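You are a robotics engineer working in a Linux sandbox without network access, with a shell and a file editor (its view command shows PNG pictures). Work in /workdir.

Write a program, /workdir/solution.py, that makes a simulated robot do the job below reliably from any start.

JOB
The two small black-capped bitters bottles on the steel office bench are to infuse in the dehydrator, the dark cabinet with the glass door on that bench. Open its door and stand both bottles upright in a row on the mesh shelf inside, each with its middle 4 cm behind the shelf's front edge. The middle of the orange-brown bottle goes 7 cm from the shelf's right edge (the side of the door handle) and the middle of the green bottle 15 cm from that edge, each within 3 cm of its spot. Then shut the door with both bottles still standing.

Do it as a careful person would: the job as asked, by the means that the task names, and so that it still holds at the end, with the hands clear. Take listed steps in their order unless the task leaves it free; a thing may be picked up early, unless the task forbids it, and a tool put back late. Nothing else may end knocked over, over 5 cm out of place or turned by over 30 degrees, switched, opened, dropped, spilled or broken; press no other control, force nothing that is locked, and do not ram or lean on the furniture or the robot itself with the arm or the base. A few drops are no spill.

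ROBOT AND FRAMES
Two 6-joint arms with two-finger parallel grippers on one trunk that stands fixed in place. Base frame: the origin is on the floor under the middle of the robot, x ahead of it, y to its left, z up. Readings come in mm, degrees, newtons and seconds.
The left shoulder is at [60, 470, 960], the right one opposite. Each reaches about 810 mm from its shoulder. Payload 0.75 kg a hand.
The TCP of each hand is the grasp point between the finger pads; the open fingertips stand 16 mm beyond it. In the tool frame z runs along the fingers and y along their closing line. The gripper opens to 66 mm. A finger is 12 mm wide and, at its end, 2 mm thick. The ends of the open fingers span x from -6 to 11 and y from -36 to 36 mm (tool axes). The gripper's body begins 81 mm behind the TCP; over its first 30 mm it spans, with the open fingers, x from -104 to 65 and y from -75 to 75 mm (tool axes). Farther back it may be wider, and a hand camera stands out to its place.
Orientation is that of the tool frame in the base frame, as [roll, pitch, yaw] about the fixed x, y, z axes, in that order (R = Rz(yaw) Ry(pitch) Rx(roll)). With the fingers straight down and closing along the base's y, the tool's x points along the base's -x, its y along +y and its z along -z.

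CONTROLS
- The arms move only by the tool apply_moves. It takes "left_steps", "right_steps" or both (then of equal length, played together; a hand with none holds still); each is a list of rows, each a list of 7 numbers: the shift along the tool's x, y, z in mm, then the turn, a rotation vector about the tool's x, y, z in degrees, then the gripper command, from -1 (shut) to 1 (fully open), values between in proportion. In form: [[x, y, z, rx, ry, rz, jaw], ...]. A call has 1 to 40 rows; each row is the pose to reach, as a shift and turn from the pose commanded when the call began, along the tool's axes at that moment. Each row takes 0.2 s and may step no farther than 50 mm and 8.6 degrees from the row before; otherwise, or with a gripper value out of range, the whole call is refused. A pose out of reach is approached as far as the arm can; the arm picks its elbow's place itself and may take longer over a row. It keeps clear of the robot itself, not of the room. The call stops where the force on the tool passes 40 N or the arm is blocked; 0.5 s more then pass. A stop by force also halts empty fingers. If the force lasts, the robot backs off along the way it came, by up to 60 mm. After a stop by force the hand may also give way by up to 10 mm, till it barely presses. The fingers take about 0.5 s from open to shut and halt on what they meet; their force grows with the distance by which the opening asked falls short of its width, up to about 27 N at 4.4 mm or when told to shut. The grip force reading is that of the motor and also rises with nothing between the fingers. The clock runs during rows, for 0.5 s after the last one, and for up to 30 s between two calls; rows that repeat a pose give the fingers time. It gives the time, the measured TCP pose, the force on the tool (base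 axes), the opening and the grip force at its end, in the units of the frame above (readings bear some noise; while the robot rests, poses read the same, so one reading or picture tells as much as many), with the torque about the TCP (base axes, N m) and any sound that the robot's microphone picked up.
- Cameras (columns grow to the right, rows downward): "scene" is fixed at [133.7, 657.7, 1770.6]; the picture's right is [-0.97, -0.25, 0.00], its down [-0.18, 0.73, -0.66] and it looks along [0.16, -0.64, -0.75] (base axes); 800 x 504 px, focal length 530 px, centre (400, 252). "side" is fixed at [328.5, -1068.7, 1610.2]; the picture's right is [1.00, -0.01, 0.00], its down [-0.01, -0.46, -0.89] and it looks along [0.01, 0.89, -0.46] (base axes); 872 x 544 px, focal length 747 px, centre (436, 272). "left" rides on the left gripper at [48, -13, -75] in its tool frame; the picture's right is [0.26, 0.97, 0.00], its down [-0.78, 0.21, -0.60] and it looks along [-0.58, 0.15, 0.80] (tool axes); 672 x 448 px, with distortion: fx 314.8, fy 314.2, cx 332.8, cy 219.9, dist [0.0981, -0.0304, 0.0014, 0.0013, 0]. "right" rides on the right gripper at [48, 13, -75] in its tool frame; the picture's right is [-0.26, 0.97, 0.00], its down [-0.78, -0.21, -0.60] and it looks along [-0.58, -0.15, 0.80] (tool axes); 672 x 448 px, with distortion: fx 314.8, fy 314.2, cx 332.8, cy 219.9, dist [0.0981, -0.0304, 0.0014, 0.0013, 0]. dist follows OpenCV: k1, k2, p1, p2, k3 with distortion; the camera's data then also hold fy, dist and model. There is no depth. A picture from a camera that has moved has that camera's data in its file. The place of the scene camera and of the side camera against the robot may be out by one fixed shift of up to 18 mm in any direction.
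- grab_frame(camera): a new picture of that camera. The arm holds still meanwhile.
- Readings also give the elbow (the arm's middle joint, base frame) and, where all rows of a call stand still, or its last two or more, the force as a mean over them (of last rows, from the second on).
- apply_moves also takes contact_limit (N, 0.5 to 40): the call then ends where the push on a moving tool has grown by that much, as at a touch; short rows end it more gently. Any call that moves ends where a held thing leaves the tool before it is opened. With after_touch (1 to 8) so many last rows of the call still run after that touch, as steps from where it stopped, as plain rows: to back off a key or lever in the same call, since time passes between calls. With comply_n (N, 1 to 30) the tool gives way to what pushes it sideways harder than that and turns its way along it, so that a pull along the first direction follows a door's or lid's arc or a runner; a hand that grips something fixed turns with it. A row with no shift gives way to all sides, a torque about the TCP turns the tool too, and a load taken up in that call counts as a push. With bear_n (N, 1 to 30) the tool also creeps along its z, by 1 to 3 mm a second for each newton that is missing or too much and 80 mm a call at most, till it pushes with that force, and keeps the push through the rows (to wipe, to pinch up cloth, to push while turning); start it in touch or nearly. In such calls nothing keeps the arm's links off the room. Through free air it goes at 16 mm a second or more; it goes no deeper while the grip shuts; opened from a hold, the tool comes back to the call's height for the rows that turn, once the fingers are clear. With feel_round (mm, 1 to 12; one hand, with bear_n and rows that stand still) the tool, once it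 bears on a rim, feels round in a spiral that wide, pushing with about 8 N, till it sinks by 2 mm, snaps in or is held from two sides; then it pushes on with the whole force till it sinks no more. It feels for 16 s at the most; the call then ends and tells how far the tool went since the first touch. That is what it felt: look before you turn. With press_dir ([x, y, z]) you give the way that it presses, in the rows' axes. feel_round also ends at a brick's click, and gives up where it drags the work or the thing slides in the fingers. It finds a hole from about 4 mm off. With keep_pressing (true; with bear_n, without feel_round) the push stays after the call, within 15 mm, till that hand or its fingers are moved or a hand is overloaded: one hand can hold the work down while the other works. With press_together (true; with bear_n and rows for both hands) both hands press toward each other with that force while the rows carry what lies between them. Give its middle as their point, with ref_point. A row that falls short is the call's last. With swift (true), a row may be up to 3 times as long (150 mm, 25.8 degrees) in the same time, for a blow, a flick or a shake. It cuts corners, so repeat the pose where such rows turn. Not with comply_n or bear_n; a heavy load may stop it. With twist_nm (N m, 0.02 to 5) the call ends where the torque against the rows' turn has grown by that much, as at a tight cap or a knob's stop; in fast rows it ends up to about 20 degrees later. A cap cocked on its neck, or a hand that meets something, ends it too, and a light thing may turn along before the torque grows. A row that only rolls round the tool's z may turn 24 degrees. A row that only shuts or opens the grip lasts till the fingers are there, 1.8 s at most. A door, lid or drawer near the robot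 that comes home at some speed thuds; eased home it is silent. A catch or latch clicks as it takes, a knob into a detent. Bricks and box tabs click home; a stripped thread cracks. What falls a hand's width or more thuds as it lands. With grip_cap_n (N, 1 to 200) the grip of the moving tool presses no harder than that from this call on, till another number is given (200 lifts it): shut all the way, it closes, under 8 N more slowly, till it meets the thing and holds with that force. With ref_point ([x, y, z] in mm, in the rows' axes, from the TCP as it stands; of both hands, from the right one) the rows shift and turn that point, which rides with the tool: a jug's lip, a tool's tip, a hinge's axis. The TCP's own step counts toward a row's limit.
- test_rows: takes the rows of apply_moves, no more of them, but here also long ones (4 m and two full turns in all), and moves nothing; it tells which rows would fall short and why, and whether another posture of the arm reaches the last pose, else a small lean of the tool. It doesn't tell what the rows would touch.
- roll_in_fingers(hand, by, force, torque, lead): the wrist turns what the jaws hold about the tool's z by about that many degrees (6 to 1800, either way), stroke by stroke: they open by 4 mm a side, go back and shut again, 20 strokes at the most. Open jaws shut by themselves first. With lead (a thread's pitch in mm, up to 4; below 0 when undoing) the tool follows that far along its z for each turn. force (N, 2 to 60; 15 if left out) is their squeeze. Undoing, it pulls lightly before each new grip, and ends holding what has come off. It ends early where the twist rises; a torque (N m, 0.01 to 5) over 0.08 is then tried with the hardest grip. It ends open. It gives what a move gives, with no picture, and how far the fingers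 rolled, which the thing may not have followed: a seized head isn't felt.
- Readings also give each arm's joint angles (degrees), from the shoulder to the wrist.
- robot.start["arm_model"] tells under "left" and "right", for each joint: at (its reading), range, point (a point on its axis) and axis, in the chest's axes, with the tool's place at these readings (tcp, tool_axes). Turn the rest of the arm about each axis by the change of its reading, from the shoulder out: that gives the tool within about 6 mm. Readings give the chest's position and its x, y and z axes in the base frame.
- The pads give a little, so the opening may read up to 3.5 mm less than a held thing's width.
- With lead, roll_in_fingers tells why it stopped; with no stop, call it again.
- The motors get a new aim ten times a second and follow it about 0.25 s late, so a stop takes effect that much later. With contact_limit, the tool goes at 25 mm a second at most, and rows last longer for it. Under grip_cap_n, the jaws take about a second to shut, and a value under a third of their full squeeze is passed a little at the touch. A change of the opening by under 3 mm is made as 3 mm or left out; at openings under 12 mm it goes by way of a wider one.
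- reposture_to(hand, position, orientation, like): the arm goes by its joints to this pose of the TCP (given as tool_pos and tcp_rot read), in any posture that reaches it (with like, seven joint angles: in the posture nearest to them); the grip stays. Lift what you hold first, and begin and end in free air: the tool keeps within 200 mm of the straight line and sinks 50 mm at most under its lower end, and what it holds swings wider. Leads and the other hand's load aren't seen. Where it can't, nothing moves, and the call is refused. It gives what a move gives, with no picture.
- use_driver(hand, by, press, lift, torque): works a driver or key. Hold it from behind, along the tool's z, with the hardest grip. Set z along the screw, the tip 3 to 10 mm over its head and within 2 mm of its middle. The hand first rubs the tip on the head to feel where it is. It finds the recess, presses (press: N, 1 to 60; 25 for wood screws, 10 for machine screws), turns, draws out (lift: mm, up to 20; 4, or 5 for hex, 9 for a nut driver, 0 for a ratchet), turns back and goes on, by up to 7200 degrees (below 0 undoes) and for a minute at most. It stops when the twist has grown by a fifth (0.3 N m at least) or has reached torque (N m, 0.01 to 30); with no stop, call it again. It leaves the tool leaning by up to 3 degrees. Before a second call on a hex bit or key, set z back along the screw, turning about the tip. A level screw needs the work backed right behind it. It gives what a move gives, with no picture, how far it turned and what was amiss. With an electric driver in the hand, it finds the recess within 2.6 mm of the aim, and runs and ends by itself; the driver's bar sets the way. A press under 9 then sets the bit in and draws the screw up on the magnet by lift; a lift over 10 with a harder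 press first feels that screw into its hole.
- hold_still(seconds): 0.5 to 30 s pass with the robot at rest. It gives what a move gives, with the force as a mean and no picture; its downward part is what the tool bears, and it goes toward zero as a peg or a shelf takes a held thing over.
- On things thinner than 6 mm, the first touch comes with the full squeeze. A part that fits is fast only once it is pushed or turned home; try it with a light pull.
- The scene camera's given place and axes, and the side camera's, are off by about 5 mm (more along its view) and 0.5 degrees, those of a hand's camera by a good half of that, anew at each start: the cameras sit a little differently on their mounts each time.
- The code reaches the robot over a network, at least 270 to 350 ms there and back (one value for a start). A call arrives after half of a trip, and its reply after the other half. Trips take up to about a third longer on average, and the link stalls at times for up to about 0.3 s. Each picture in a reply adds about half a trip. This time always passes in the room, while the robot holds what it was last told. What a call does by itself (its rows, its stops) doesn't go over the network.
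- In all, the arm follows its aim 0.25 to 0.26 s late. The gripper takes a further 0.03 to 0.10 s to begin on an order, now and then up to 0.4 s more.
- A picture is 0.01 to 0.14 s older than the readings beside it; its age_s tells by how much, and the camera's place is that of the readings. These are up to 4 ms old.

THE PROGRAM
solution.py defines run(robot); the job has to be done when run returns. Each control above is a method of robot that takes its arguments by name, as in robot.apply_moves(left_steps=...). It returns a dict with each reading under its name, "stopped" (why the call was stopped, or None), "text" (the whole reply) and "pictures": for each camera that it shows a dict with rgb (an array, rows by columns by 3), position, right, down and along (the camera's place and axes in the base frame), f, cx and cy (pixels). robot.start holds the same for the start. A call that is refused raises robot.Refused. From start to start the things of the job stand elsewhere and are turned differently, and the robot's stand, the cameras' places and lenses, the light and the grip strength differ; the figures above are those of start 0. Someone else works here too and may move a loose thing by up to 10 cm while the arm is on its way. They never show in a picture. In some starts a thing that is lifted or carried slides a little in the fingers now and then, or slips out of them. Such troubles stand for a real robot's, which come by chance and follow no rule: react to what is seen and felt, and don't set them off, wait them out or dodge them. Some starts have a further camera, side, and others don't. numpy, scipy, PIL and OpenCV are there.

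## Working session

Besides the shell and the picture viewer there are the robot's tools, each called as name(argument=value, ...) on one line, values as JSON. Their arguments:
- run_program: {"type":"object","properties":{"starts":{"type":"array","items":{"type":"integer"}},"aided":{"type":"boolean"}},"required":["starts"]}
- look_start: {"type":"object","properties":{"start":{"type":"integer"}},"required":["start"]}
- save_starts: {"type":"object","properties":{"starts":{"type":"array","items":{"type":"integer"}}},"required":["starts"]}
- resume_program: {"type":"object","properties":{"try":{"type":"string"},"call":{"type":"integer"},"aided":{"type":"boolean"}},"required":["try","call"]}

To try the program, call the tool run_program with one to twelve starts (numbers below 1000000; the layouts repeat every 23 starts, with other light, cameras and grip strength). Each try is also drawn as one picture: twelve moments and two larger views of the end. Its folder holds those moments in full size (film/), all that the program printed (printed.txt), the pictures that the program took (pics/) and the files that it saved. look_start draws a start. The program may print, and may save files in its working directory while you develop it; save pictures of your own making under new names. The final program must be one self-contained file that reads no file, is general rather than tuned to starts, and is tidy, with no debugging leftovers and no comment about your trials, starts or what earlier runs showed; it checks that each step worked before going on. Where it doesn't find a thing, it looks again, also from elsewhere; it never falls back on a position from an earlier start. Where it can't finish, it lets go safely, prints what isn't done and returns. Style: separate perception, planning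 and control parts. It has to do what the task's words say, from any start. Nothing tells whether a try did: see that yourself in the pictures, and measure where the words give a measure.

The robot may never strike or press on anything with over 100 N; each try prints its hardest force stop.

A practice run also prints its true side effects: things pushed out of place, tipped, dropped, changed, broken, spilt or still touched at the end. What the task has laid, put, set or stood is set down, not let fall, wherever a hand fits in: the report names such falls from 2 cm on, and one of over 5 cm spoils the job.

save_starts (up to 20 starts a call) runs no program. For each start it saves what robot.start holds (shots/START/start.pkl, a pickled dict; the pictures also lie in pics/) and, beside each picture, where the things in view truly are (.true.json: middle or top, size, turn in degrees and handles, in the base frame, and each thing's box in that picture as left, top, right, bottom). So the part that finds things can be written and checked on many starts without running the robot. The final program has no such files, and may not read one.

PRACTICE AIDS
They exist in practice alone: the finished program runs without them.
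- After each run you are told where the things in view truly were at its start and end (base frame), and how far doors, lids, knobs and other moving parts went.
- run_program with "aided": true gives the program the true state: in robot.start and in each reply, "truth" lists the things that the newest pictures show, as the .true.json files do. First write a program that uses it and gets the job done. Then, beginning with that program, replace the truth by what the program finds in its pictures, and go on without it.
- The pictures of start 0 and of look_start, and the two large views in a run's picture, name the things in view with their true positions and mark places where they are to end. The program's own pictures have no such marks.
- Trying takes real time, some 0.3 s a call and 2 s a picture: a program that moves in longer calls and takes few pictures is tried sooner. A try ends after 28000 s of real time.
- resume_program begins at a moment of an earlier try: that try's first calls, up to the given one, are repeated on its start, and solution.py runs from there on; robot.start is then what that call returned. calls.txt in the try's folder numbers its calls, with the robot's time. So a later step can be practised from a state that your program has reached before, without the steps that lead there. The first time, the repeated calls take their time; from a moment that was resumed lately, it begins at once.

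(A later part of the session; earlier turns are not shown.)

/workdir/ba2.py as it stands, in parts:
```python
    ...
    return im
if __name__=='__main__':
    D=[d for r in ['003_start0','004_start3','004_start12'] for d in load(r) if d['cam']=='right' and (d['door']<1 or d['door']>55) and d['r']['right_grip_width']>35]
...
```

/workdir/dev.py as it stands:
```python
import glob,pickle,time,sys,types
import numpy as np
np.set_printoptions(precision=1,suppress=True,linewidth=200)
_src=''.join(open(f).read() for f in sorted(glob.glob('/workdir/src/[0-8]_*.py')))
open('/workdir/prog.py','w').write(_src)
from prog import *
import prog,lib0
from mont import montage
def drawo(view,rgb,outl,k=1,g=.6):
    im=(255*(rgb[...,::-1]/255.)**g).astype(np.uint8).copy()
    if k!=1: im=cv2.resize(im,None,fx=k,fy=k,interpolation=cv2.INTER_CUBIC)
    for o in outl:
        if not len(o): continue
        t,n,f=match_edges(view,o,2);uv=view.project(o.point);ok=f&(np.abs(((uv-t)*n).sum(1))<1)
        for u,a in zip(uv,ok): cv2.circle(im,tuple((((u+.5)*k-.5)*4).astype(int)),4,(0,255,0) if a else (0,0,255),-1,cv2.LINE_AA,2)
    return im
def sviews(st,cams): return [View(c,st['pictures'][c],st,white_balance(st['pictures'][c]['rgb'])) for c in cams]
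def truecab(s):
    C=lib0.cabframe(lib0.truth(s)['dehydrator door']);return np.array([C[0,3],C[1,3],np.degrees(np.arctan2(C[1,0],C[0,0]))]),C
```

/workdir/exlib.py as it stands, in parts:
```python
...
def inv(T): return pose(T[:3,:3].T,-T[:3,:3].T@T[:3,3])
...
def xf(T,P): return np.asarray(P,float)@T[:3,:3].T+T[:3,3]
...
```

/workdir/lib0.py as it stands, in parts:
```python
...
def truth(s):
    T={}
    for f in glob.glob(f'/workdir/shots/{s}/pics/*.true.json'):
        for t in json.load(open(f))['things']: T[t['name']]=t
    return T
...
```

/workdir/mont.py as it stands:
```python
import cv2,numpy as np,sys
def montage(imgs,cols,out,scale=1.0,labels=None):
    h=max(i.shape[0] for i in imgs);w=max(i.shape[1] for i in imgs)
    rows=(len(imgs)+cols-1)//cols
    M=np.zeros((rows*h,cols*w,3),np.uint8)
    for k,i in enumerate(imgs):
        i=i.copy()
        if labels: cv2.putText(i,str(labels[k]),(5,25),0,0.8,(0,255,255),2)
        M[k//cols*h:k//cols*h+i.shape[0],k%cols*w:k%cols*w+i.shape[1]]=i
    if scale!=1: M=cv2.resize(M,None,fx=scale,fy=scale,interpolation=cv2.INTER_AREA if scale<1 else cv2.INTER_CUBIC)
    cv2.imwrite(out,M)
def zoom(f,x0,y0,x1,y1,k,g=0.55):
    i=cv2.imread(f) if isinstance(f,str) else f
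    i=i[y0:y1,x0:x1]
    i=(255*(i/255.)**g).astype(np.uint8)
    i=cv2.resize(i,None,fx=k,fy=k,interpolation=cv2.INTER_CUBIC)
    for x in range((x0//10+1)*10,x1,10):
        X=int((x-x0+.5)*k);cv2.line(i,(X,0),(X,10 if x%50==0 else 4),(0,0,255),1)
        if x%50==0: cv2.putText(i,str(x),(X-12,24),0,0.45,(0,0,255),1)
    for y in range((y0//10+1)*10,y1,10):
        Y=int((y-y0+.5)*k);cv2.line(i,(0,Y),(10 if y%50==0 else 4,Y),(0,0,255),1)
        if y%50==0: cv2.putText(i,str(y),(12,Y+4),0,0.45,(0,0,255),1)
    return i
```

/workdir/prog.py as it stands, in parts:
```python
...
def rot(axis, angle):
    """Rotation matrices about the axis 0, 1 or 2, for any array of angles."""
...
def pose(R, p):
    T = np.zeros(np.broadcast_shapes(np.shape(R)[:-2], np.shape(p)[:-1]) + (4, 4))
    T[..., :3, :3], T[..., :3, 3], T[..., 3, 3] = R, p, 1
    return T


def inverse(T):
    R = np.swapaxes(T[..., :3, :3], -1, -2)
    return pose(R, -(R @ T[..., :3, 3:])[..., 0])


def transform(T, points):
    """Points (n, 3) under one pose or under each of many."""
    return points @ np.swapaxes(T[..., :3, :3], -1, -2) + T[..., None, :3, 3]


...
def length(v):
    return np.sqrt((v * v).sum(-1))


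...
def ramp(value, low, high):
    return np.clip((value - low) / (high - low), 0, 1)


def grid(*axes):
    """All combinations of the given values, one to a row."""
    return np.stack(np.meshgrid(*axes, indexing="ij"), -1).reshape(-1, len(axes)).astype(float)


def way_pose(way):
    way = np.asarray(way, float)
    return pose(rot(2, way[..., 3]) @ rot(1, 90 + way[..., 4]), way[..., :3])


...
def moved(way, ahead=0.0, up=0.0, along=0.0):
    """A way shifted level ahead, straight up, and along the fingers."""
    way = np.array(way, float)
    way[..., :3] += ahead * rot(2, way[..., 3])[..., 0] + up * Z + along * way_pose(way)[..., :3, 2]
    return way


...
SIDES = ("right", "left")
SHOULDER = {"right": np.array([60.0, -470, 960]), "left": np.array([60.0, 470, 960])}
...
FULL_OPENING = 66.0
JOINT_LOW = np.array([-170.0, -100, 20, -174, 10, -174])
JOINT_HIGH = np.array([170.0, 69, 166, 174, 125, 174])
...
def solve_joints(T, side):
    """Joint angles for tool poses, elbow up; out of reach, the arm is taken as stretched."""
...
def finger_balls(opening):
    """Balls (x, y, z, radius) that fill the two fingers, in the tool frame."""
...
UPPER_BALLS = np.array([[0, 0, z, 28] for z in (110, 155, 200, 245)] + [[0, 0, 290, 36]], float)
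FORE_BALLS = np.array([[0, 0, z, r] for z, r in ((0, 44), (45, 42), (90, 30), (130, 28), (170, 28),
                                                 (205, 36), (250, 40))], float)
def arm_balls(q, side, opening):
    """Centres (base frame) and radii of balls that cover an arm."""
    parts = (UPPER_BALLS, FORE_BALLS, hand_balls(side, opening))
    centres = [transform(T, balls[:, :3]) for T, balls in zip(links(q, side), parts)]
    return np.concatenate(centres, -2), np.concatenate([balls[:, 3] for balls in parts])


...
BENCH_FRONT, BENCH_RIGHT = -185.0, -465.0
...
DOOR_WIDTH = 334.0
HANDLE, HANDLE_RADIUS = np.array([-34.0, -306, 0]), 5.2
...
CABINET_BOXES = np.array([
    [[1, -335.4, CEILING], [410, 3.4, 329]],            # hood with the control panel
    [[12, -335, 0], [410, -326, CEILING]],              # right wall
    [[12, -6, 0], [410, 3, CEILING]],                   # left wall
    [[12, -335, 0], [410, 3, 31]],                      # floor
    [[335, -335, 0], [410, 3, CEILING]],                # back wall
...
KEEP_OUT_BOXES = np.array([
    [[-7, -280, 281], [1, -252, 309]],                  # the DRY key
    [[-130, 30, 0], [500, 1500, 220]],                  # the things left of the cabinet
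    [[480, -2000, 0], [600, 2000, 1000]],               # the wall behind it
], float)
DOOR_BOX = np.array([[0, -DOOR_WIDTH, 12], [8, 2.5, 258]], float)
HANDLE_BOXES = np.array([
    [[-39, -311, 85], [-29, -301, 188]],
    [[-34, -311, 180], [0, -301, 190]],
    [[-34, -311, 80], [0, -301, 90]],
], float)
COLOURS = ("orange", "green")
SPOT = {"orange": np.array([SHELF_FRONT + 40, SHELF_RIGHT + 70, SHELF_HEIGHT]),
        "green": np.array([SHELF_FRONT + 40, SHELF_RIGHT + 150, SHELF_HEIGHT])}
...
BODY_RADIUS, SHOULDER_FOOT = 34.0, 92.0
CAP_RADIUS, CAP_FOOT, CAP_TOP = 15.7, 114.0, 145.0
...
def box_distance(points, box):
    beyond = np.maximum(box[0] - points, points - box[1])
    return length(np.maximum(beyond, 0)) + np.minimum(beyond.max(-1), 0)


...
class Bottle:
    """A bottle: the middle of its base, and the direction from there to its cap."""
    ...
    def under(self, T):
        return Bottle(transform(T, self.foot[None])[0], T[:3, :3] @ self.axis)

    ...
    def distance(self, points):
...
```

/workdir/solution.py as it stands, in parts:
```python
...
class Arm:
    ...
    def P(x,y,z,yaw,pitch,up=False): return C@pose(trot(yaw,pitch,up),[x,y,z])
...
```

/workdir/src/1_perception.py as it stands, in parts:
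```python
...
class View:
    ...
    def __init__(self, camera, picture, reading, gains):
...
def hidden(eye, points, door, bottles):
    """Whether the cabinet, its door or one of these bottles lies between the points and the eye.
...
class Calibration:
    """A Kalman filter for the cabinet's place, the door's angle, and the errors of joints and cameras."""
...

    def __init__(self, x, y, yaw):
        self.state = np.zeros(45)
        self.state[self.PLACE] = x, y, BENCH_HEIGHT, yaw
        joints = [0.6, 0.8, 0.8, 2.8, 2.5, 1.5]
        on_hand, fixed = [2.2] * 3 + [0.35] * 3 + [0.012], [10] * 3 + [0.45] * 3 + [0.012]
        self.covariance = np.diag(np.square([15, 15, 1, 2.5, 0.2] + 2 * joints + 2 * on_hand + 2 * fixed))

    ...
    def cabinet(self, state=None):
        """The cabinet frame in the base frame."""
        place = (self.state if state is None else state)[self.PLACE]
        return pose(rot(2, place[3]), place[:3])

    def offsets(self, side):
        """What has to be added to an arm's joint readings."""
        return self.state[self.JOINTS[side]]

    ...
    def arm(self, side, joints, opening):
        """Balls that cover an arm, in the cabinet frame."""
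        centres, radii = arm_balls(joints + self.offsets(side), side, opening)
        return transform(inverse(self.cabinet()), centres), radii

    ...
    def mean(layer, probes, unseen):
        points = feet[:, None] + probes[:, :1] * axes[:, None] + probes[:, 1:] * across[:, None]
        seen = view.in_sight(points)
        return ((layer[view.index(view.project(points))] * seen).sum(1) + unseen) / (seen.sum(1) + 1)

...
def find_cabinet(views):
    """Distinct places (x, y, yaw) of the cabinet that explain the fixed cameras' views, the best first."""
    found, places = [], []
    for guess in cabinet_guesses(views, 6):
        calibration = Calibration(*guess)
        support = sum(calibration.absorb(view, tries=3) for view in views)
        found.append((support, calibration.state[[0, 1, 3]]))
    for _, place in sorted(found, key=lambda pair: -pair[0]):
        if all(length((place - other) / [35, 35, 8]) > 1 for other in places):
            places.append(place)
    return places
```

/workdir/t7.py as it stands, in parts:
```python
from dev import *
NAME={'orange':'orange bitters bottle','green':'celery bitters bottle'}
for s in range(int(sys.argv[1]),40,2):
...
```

```bash
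cd /workdir; python - <<'E'
s=open('src/1_perception.py').read()
s=s.replace('def __init__(self, x, y, yaw):','def __init__(self, x, y, yaw, doubt=18.0):').replace('[15, 15, 1, 2.5, 0.2]','[doubt, doubt, 1, 2.5, 0.2]')
s=s.replace('''        calibration = Calibration(*guess)
''','''        calibration = Calibration(*guess, doubt=30.0)
''')
open('src/1_perception.py','w').write(s)
E
cat > src/2_planning.py <<'E'


# ======================================================================================
# Planning
# ======================================================================================

WAY_SCALE = np.array([1, 1, 1, 3.0, 3.0])
YAWS = np.arange(-120, 121, 5)
HANDLE_OPENING, RELEASE_OPENING = 28.0, 54.0
CARRY_HEIGHT = 18.0
LEAST_CLEARANCE = 3.0
# A little behind the spots and a little apart, so that the bottles touch neither the rim nor each other.
AIM = {"orange": SPOT["orange"] + [9, -4, 0], "green": SPOT["green"] + [9, 5, 0]}
# Where a bottle's foot waits before it goes in: midway between ceiling and rim, or ceiling and tab.
GATE = {"orange": np.array([-48, -258, 93.0]), "green": np.array([-48, AIM["green"][1], 103.0])}


def discomfort(clearance):
    """A cost that rises steeply as the clearance shrinks."""
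    return np.exp(-np.clip(clearance, -20, None) / 7) + 1000.0 * (clearance < LEAST_CLEARANCE)


def between(ways, step):
    """Ways along the straight legs between the given ones, at most a step apart."""
    ways = np.asarray(ways, float)
    legs = [np.linspace(a, b, int(length((b - a) * WAY_SCALE) / step) + 2)[1:] for a, b in zip(ways, ways[1:])]
    return np.vstack([ways[:1], *legs])


def cap_way(foot, yaw, pitch):
    """The way that holds the cap of a standing bottle."""
    yaw, pitch = np.broadcast_arrays(yaw, pitch)
    height = 130 + 5 * ramp(pitch, 0, 40)
    return moved(np.concatenate([foot + height[..., None] * Z, np.stack([yaw, pitch], -1)], -1), ahead=2)


def carrying_way(held, foot, yaw, pitch):
    """The way that brings the foot of a held bottle (tool frame) to a point."""
    way = np.array([0, 0, 0, yaw, pitch], float)
    way[:3] = foot - held.under(way_pose(way)).foot
    return way


def drawn_back(way, distance):
    """The way from which the fingers slide on to the given one, and never from below."""
    back = moved(way, along=-distance)
    back[..., 2] = np.maximum(back[..., 2], np.asarray(way)[..., 2])
    return back


def handle_way(angle, yaw, pitch):
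    """The way that pinches the door's handle."""
    angle, yaw, pitch = np.broadcast_arrays(angle, yaw, pitch)
    bar = rot(2, -angle) @ HANDLE + 156 * Z
    return moved(np.concatenate([bar, np.stack([yaw, pitch], -1)], -1), along=7)


@dataclass
class Plan:
    side: str
    cost: float
    ways: np.ndarray
    angles: np.ndarray = None


@dataclass
class Planner:
    """Finds the ways of one arm among the cabinet, its door, the bottles and the other arm."""
    calibration: Calibration
    side: str
    door: float
    bottles: list
    other_arm: tuple

    def joints(self, ways):
        return solve_joints(self.calibration.cabinet() @ way_pose(ways), self.side)

    def without(self, bottle):
        return replace(self, bottles=[other for other in self.bottles if other is not bottle])

    def clearance(self, ways, opening, held=None, door=None, at_handle=False):
        """For each way, the least gap to anything; a degree to a joint's limit counts as 4 mm."""
        shape = np.shape(ways)[:-1]
        ways = np.reshape(ways, (-1, 5))
        q = self.joints(ways)
        read = q - self.calibration.offsets(self.side)
        result = 4 * np.minimum(read - JOINT_LOW, JOINT_HIGH - read).min(1)
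        live = result > 0
        if live.any():
            door = np.broadcast_to(self.door if door is None else door, shape).reshape(-1)
            gaps = self._gaps(ways[live], q[live], opening, held, door[live], at_handle)
            result[live] = np.minimum(result[live], gaps)
        return result.reshape(shape)

    def _gaps(self, ways, q, opening, held, door, at_handle):
        to_cabinet = inverse(self.calibration.cabinet())
        centres, radii = arm_balls(q, self.side, opening)
        centres = transform(to_cabinet, centres)
        upper, hand = len(UPPER_BALLS), len(UPPER_BALLS) + len(FORE_BALLS)
        gaps = [centres[..., 2] - radii]
        if held is not None:
            balls = held.balls()
            centres = np.concatenate([centres, transform(way_pose(ways), balls[:, :3])], 1)
            radii = np.r_[radii, balls[:, 3]]
        gaps += [box_distance(centres, box) - radii for box in (*CABINET_BOXES, *KEEP_OUT_BOXES)]
        gaps += [bottle.distance(centres) - radii for bottle in self.bottles]

        fingers = np.zeros(len(radii))
        fingers[hand:hand + len(finger_balls(opening))] = at_handle
        on_door = centres @ rot(2, -door)
        gaps += [box_distance(on_door, box) - radii + 9 * fingers for box in (DOOR_BOX, *HANDLE_BOXES)]

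        big = radii >= 9
        for others, sizes in (self.other_arm, (centres[:, :upper], radii[:upper])):
            mine = big & (np.arange(len(radii)) >= hand) if others.ndim == 3 else big
            apart = length(centres[:, mine, None] - others[..., None, sizes >= 9, :])
            gaps.append((apart - sizes[sizes >= 9]).min(-1) - radii[mine] - 10)
        for side in SIDES:
            shoulder = transform(to_cabinet, SHOULDER[side][None])[0]
            beyond = centres[:, upper:] - shoulder
            beyond[..., 2] = np.maximum(beyond[..., 2], 0)
            gaps.append(length(beyond) - radii[upper:] - 70)
        return np.min([gap.min(1) for gap in gaps], axis=0)

    def route(self, start, goal, opening, held=None, level=False):
        """A free path between two ways, or None. A level one keeps their height and pitch."""
        start, goal = np.array(start, float), np.array(goal, float)
        ends = self.clearance([start, goal], opening, held)
        low = np.minimum(start, goal) - [220, 220, 0 if level else 20, 50, 0 if held else 20]
        high = np.maximum(start, goal) + [150, 220, 0 if level else 200, 50, 0 if held else 40]

        for wanted in (40, 22, 10, 4):
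            def reach(a, b):
                """How far the leg from a to b is free, and whether that is all of it."""
                ways = between([a, b], max(8, 0.5 * wanted))
                need = np.full(len(ways), float(wanted))
                for end, gap in zip((start, goal), ends):
                    need = np.minimum(need, gap - 2 + 0.2 * length((ways - end) * WAY_SCALE))
                free = self.clearance(ways, opening, held) >= need
                free[1:] &= np.abs(np.diff(self.joints(ways), axis=0)).max(1) < 45
                free[0] = True
                return (b, True) if free.all() else (ways[max(free.argmin() - 2, 0)], False)

            path = connect(start, goal, low, high, reach)
            if path:
                return shortened(path, reach)
        return None

    def vantage(self, target, distances, heights, pitches, near):
        """Ways, the most convenient first, from which the hand's camera sees a point."""
        options = grid(distances, heights, YAWS[::2], pitches)
        ways = np.c_[np.tile(target[:2], (len(options), 1)), options[:, 1:]]
        ways[:, :3] -= options[:, :1] * rot(2, options[:, 2])[..., 0]
        costs = discomfort(self.clearance(ways, FULL_OPENING) / 2.5) + length((ways - near) * WAY_SCALE) / 1500
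        costs[hidden(target, moved(ways, along=-80)[:, :3], self.door, ())] = np.inf
        return [ways[k] for k in np.argsort(costs) if costs[k] < 5]

    def swings(self, start, end):
        """Plans that swing the door by its handle from one angle to each step toward another.

        The round bar turns in the fingers, so the hand's yaw and pitch are free at each step.
        """
        angles = np.linspace(start, end, int(abs(end - start) / 5.01) + 2)
        holds = grid(YAWS, np.arange(15, 86, 10))
        ways = handle_way(angles[:, None], holds[:, 0], holds[:, 1])
        door = np.broadcast_to(angles[:, None], ways.shape[:2])
        slant = np.abs(holds[:, 0] + door)

        def cost_at(chosen, back, opening):
            costs = np.full(door.shape, 1e4)
            there = moved(ways[chosen], along=-back)
            costs[chosen] = discomfort(self.clearance(there, opening, None, door[chosen], True))
            return costs

        costs = cost_at(slant <= 90, 0, 2 * HANDLE_RADIUS) + 0.03 * (slant / 60) ** 2 + 0.01 * (holds[:, 1] / 45) ** 2
        loose = sum(cost_at(costs < 1000, back, HANDLE_OPENING) for back in (0, 25, 60))
        change = np.abs(holds[:, None] - holds[None])
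        step = np.where((change <= 10).all(-1), 0.0003 * (change ** 2).sum(-1), np.inf)

        total, came_from, plans = costs[0] + loose[0], [], []
        for k in range(1, len(angles)):
            came_from.append((total + step).argmin(1))
            total = (total + step).min(1) + costs[k]
            chain = [(total + loose[k]).argmin()]
            cost = (total + loose[k])[chain[0]]
            for previous in came_from[::-1]:
                chain.insert(0, previous[chain[0]])
            smooth = np.pad(holds[chain], ((1, 1), (0, 0)), "reflect", reflect_type="odd")
            smooth = (smooth[:-2] + 2 * smooth[1:-1] + smooth[2:]) / 4
            if cost < 1000:
                plans.append(Plan(self.side, cost, handle_way(angles[:k + 1], *smooth.T), angles[:k + 1]))
        return plans

    def grasps(self, bottle, pitch):
        """For each yaw: the way that takes a standing bottle by its cap, and the cost of it."""
        ways = cap_way(bottle.foot, YAWS, pitch)
        gaps = [self.clearance(drawn_back(ways, back), FULL_OPENING) for back in (0, 25, 50, 75)]
        gaps.append(self.without(bottle).clearance(moved(ways, up=CARRY_HEIGHT), 2 * CAP_RADIUS))
        return ways, discomfort(np.array(gaps)).sum(0)

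    def shelving(self, colour, held, pitch):
        """The best plan to bring a held bottle from in front of the cabinet on to its spot.

        Its ways: low before the gate, at the gate, over the spot, on the spot, and drawn back.
        """
        gate, aim = GATE[colour], AIM[colour]
        feet = [[*gate[:2], CARRY_HEIGHT], gate, [*aim[:2], gate[2]], aim + 4 * Z]
        best = Plan(self.side, np.inf, None)
        for yaw in np.arange(-30, 41, 2.5):
            ways = np.array([carrying_way(held, foot, yaw, pitch) for foot in np.array(feet)])
            if self.clearance(ways, 2 * CAP_RADIUS).min() < LEAST_CLEARANCE:
                continue
            ways[3, 2] -= 4
            ways = np.vstack([ways, moved(ways[3], ahead=-130)])
            going = np.linspace(ways[:3], ways[1:4] + [0, 0, 4, 0, 0], 5)
            cost = discomfort(self.clearance(going, 2 * CAP_RADIUS, held)).mean(0).sum()
            cost += discomfort(self.clearance(going, 2 * CAP_RADIUS)).max(0).sum()
            cost += discomfort(self.clearance(np.linspace(ways[3], ways[4], 5), RELEASE_OPENING)).max()
            cost += 0.02 * (yaw / 15) ** 2
            if cost < best.cost:
                best = Plan(self.side, cost, ways)
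        return best

    def delivery(self, colour, bottle):
        """The best plan whose one way takes a bottle so that it can be shelved, or None."""
        rest, options = self.without(bottle), []
        for pitch in (-15, -10, -5):
            ways, costs = self.grasps(bottle, pitch)
            if costs.min() < 1000:
                held = bottle.under(inverse(way_pose(ways[0])))
                shelving = rest.shelving(colour, held, pitch)
                if shelving.cost < 1000:
                    costs = costs + shelving.cost + 0.05 * ((YAWS - shelving.ways[0, 3]) / 45) ** 2
                    options += [(costs[k], ways[k], held, shelving.ways[0]) for k in np.argsort(costs)[:2]]
        for cost, way, held, gate in sorted(options, key=lambda option: option[0])[:3]:
            if cost < 1000 and rest.carry(moved(way, up=CARRY_HEIGHT), gate, held):
                return Plan(self.side, cost, way[None])
        return None

    def carry(self, start, goal, held):
        """A path for a held bottle: low over the bench if there is one."""
        return (self.route(start, goal, 2 * CAP_RADIUS, held, level=True)
                or self.route(start, goal, 2 * CAP_RADIUS, held))

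    def removal(self, bottle, places):
        """The best plan (way to take, way to set down) to move a bottle to one of these places, or None."""
        rest, options = self.without(bottle), []
        for pitch in (-10, 15, 35, 55, 75):
            ways, costs = self.grasps(bottle, pitch)
            for k in np.argsort(costs)[:2]:
                for rank, place in enumerate(places if costs[k] < 1000 else ()):
                    there = Bottle(place)
                    down, more = replace(rest, bottles=rest.bottles + [there]).grasps(there, pitch)
                    more = more + 0.1 * ((YAWS - YAWS[k]) / 30) ** 2 + 0.02 * rank
                    options.append((costs[k] + more.min(), ways[k], down[more.argmin()]))
        for cost, way, down in sorted(options, key=lambda option: option[0])[:3]:
            held = bottle.under(inverse(way_pose(way)))
            if cost < 1000 and rest.carry(moved(way, up=CARRY_HEIGHT), moved(down, up=CARRY_HEIGHT), held):
                return Plan(self.side, cost, np.array([way, down]))
        return None


def connect(start, goal, low, high, reach, rounds=150):
    """A path from start to goal by two random trees that grow toward each other, or None."""
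    if reach(start, goal)[1]:
        return [start, goal]
    random = np.random.default_rng(0)
    trees = [[[start]], [[goal]]]

    def grow(tree, target):
        branch = min(tree, key=lambda path: length((path[-1] - target) * WAY_SCALE))
        way, arrived = reach(branch[-1], target)
        tree.append(branch + [way])
        return tree[-1], arrived

    for k in range(rounds):
        near, _ = grow(trees[k % 2], random.uniform(low, high))
        far, arrived = grow(trees[1 - k % 2], near[-1])
        if arrived:
            path = near + far[-2::-1]
            return path[::-1] if k % 2 else path
    return None


def shortened(path, reach):
    """The path with its detours cut, from both ends."""
    for _ in range(2):
        ways, path, at = between(path, 50), path[:1], 0
        while at < len(ways) - 1:
            at = next(k for k in range(len(ways) - 1, at, -1) if k == at + 1 or reach(ways[at], ways[k])[1])
            path.append(ways[at])
        path = path[::-1]
    return path


def in_swing(foot):
    """Whether the opening door would come near a bottle that stands there."""
    return foot[0] < BODY_RADIUS and length(foot[:2]) < DOOR_WIDTH + BODY_RADIUS + 9


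def free_places(bottle, others, count):
    """Places on the bench, the nearest first, clear of its edges, the door's swing and the other bottles."""
    places = grid(np.arange(BENCH_FRONT + 38, 0, 6), np.arange(BENCH_RIGHT + 42, -250, 6), [0])
    places = places[length(places) > DOOR_WIDTH + BODY_RADIUS + 24]
    costs = length(places - bottle.foot * [1, 1, 0])
    for other in others:
        gap = other.distance(places + 34 * Z) - BODY_RADIUS
        costs = costs + 3 * np.maximum(30 - gap, 0) + np.where(gap < 10, np.inf, 0)
    chosen = []
    while len(chosen) < count and np.isfinite(costs.min()):
        chosen.append(places[costs.argmin()])
        costs[length(places - chosen[-1]) < 25] = np.inf
    return chosen
E
cat > t8.py <<'E'
from dev import *
NAME={'orange':'orange bitters bottle','green':'celery bitters bottle'}
def parked(cal,side):
    T=pose(rot(1,180),SHOULDER[side]+[220,0,210]);return cal.arm(side,solve_joints(T,side),66)
def other(s): return 'left' if s=='right' else 'right'
if __name__=='__main__':
  for s in map(int,sys.argv[1:]):
    st=lib0.start(s);t,C=truecab(s);T=lib0.truth(s)
    B={c:Bottle(lib0.xf(lib0.inv(C),[*T[NAME[c]]['centre'][:2],900])) for c in COLOURS}
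    cal=Calibration(*t);print('==',s,t,[b.foot[:2] for b in B.values()])
    for side in SIDES:
        t0=time.time();P=Planner(cal,side,0,list(B.values()),parked(cal,other(side)))
        plans=P.swings(0,100);print(side,'swing %.1fs'%(time.time()-t0),[(int(p.angles[-1]),round(float(p.cost),1)) for p in plans[11:]])
        if len(plans)>12:
            p=plans[min(14,len(plans)-1)];print('   ',p.ways[::2,3:].T.round().tolist())
        for door in (70,80,100):
            t0=time.time();out=[]
            for c in COLOURS:
                Q=replace(P,door=door,bottles=list(B.values()) if c=='orange' else [B[c],Bottle(AIM['orange'])])
                d=Q.delivery(c,B[c])
                if d:
                    h=B[c].under(inverse(way_pose(d.ways[0])));sh=Q.without(B[c]).shelving(c,h,d.ways[0,4])
                    out+=[c,'%.2f'%d.cost,d.ways[0,3:],'yaw',sh.ways[0,3],'gap %.0f'%Q.without(B[c]).clearance(between(sh.ways[:4],5),32).min()]
                else: out+=[c,None]
            if out[1] or out[-1]: print('   door',door,'%.1fs'%(time.time()-t0),*out)
E
python t8.py 0 3 6 12 13 17
```

```text
== 0 [535. 116.   0.] [array([-145., -376.]), array([ -37., -380.])]
right swing 1.7s [(60, 4.2), (65, 4.6), (70, 5.0), (75, 5.3), (80, 5.7), (85, 6.2)]
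    [[0.0, -10.0, -20.0, -30.0, -40.0, -44.0, -34.0, -15.0], [25.0, 25.0, 25.0, 25.0, 25.0, 25.0, 25.0, 25.0]]
   door 70 1.7s orange 0.59 [ -5. -10.] yaw -7.5 gap 23 green 1.13 [  5. -10.] yaw 7.5 gap 14
   door 80 1.8s orange 0.59 [ -5. -10.] yaw -7.5 gap 23 green 1.12 [  5. -10.] yaw 5.0 gap 14
   door 100 1.8s orange 0.59 [ -5. -10.] yaw -7.5 gap 23 green 1.12 [  5. -10.] yaw 5.0 gap 14
left swing 1.7s []
== 3 [535. 166.   0.] [array([-154., -419.]), array([ -36., -384.])]
right swing 1.3s [(60, 4.3), (65, 4.7), (70, 5.0), (75, 5.4), (80, 5.9)]
    [[0.0, -10.0, -20.0, -30.0, -39.0, -35.0, -20.0, -1.0], [15.0, 15.0, 15.0, 15.0, 15.0, 15.0, 15.0, 15.0]]
   door 70 1.4s orange 0.59 [-10. -10.] yaw -7.5 gap 23 green 1.13 [ 10. -10.] yaw 7.5 gap 14
   door 80 1.3s orange 0.59 [-10. -10.] yaw -7.5 gap 23 green 1.12 [  5. -10.] yaw 5.0 gap 14
   door 100 1.3s orange 0.59 [-10. -10.] yaw -7.5 gap 23 green 1.12 [  5. -10.] yaw 5.0 gap 14
left swing 1.9s [(60, 4.2), (65, 4.5), (70, 4.8), (75, 5.1), (80, 5.3), (85, 5.6), (90, 5.9), (95, 6.2), (100, 6.4)]
    [[-35.0, -20.0, -20.0, -30.0, -40.0, -50.0, -61.0, -71.0], [15.0, 15.0, 15.0, 15.0, 15.0, 15.0, 15.0, 15.0]]
== 6 [637. -49. -45.] [array([-161.2, -339.4]), array([ -31.8, -364.2])]
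right swing 0.7s []
   door 70 1.3s orange 0.62 [ 25. -10.] yaw -7.5 gap 23 green 1.14 [ 20. -10.] yaw 7.5 gap 14
   door 80 1.3s orange 0.62 [ 25. -10.] yaw -7.5 gap 23 green 1.14 [ 15. -10.] yaw 5.0 gap 14
   door 100 1.3s orange 0.62 [ 25. -10.] yaw -7.5 gap 23 green 1.14 [ 15. -10.] yaw 5.0 gap 14
left swing 1.9s []
== 12 [485. 116.   0.] [array([-145., -392.]), array([ -16., -407.])]
right swing 1.4s [(60, 4.3), (65, 4.6), (70, 5.0), (75, 5.3), (80, 5.8)]
    [[-5.0, -10.0, -20.0, -30.0, -39.0, -39.0, -30.0, -15.0], [15.0, 15.0, 15.0, 15.0, 15.0, 15.0, 15.0, 15.0]]
   door 70 1.5s orange 0.59 [ -5. -10.] yaw -7.5 gap 23 green 1.13 [  5. -10.] yaw 7.5 gap 14
   door 80 1.7s orange 0.59 [ -5. -10.] yaw -7.5 gap 23 green 1.12 [  5. -10.] yaw 5.0 gap 14
   door 100 1.7s orange 0.59 [ -5. -10.] yaw -7.5 gap 23 green 1.12 [  5. -10.] yaw 5.0 gap 14
left swing 1.8s [(60, 4.4), (65, 4.6), (70, 4.9), (75, 5.2), (80, 5.5), (85, 5.7), (90, 6.0), (95, 6.3), (100, 6.6)]
    [[-50.0, -31.0, -22.0, -30.0, -40.0, -50.0, -60.0, -71.0], [15.0, 15.0, 15.0, 15.0, 15.0, 15.0, 15.0, 15.0]]
== 13 [485. 316.   0.] [array([-153., -365.]), array([ -37., -371.])]
right swing 0.5s [(60, 4.7)]
left swing 2.5s [(60, 4.0), (65, 4.3), (70, 4.5), (75, 4.8), (80, 5.1), (85, 5.4), (90, 5.7), (95, 6.0), (100, 6.3)]
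    [[-5.0, -10.0, -20.0, -30.0, -40.0, -50.0, -58.0, -70.0], [25.0, 25.0, 25.0, 25.0, 25.0, 25.0, 25.0, 25.0]]
   door 100 1.0s orange 1.60 [-20.  -5.] yaw -22.5 gap 7 green 1.55 [  5. -10.] yaw 2.5 gap 8
== 17 [535. 166.   0.] [array([-145., -384.]), array([ -55., -389.])]
right swing 1.3s [(60, 4.3), (65, 4.7), (70, 5.0), (75, 5.4), (80, 6.0)]
    [[0.0, -10.0, -20.0, -30.0, -39.0, -35.0, -20.0, -1.0], [25.0, 15.0, 15.0, 15.0, 15.0, 15.0, 15.0, 15.0]]
   door 70 1.3s orange 0.59 [ -5. -10.] yaw -7.5 gap 23 green 1.13 [ 10. -10.] yaw 7.5 gap 14
   door 80 1.3s orange 0.59 [ -5. -10.] yaw -7.5 gap 23 green 1.12 [  5. -10.] yaw 5.0 gap 14
   door 100 1.3s orange 0.59 [ -5. -10.] yaw -7.5 gap 23 green 1.12 [  5. -10.] yaw 5.0 gap 14
left swing 1.9s [(60, 4.2), (65, 4.5), (70, 4.8), (75, 5.1), (80, 5.3), (85, 5.6), (90, 5.9), (95, 6.2), (100, 6.4)]
    [[-35.0, -20.0, -20.0, -30.0, -40.0, -50.0, -61.0, -71.0], [15.0, 15.0, 15.0, 15.0, 15.0, 15.0, 15.0, 15.0]]
```

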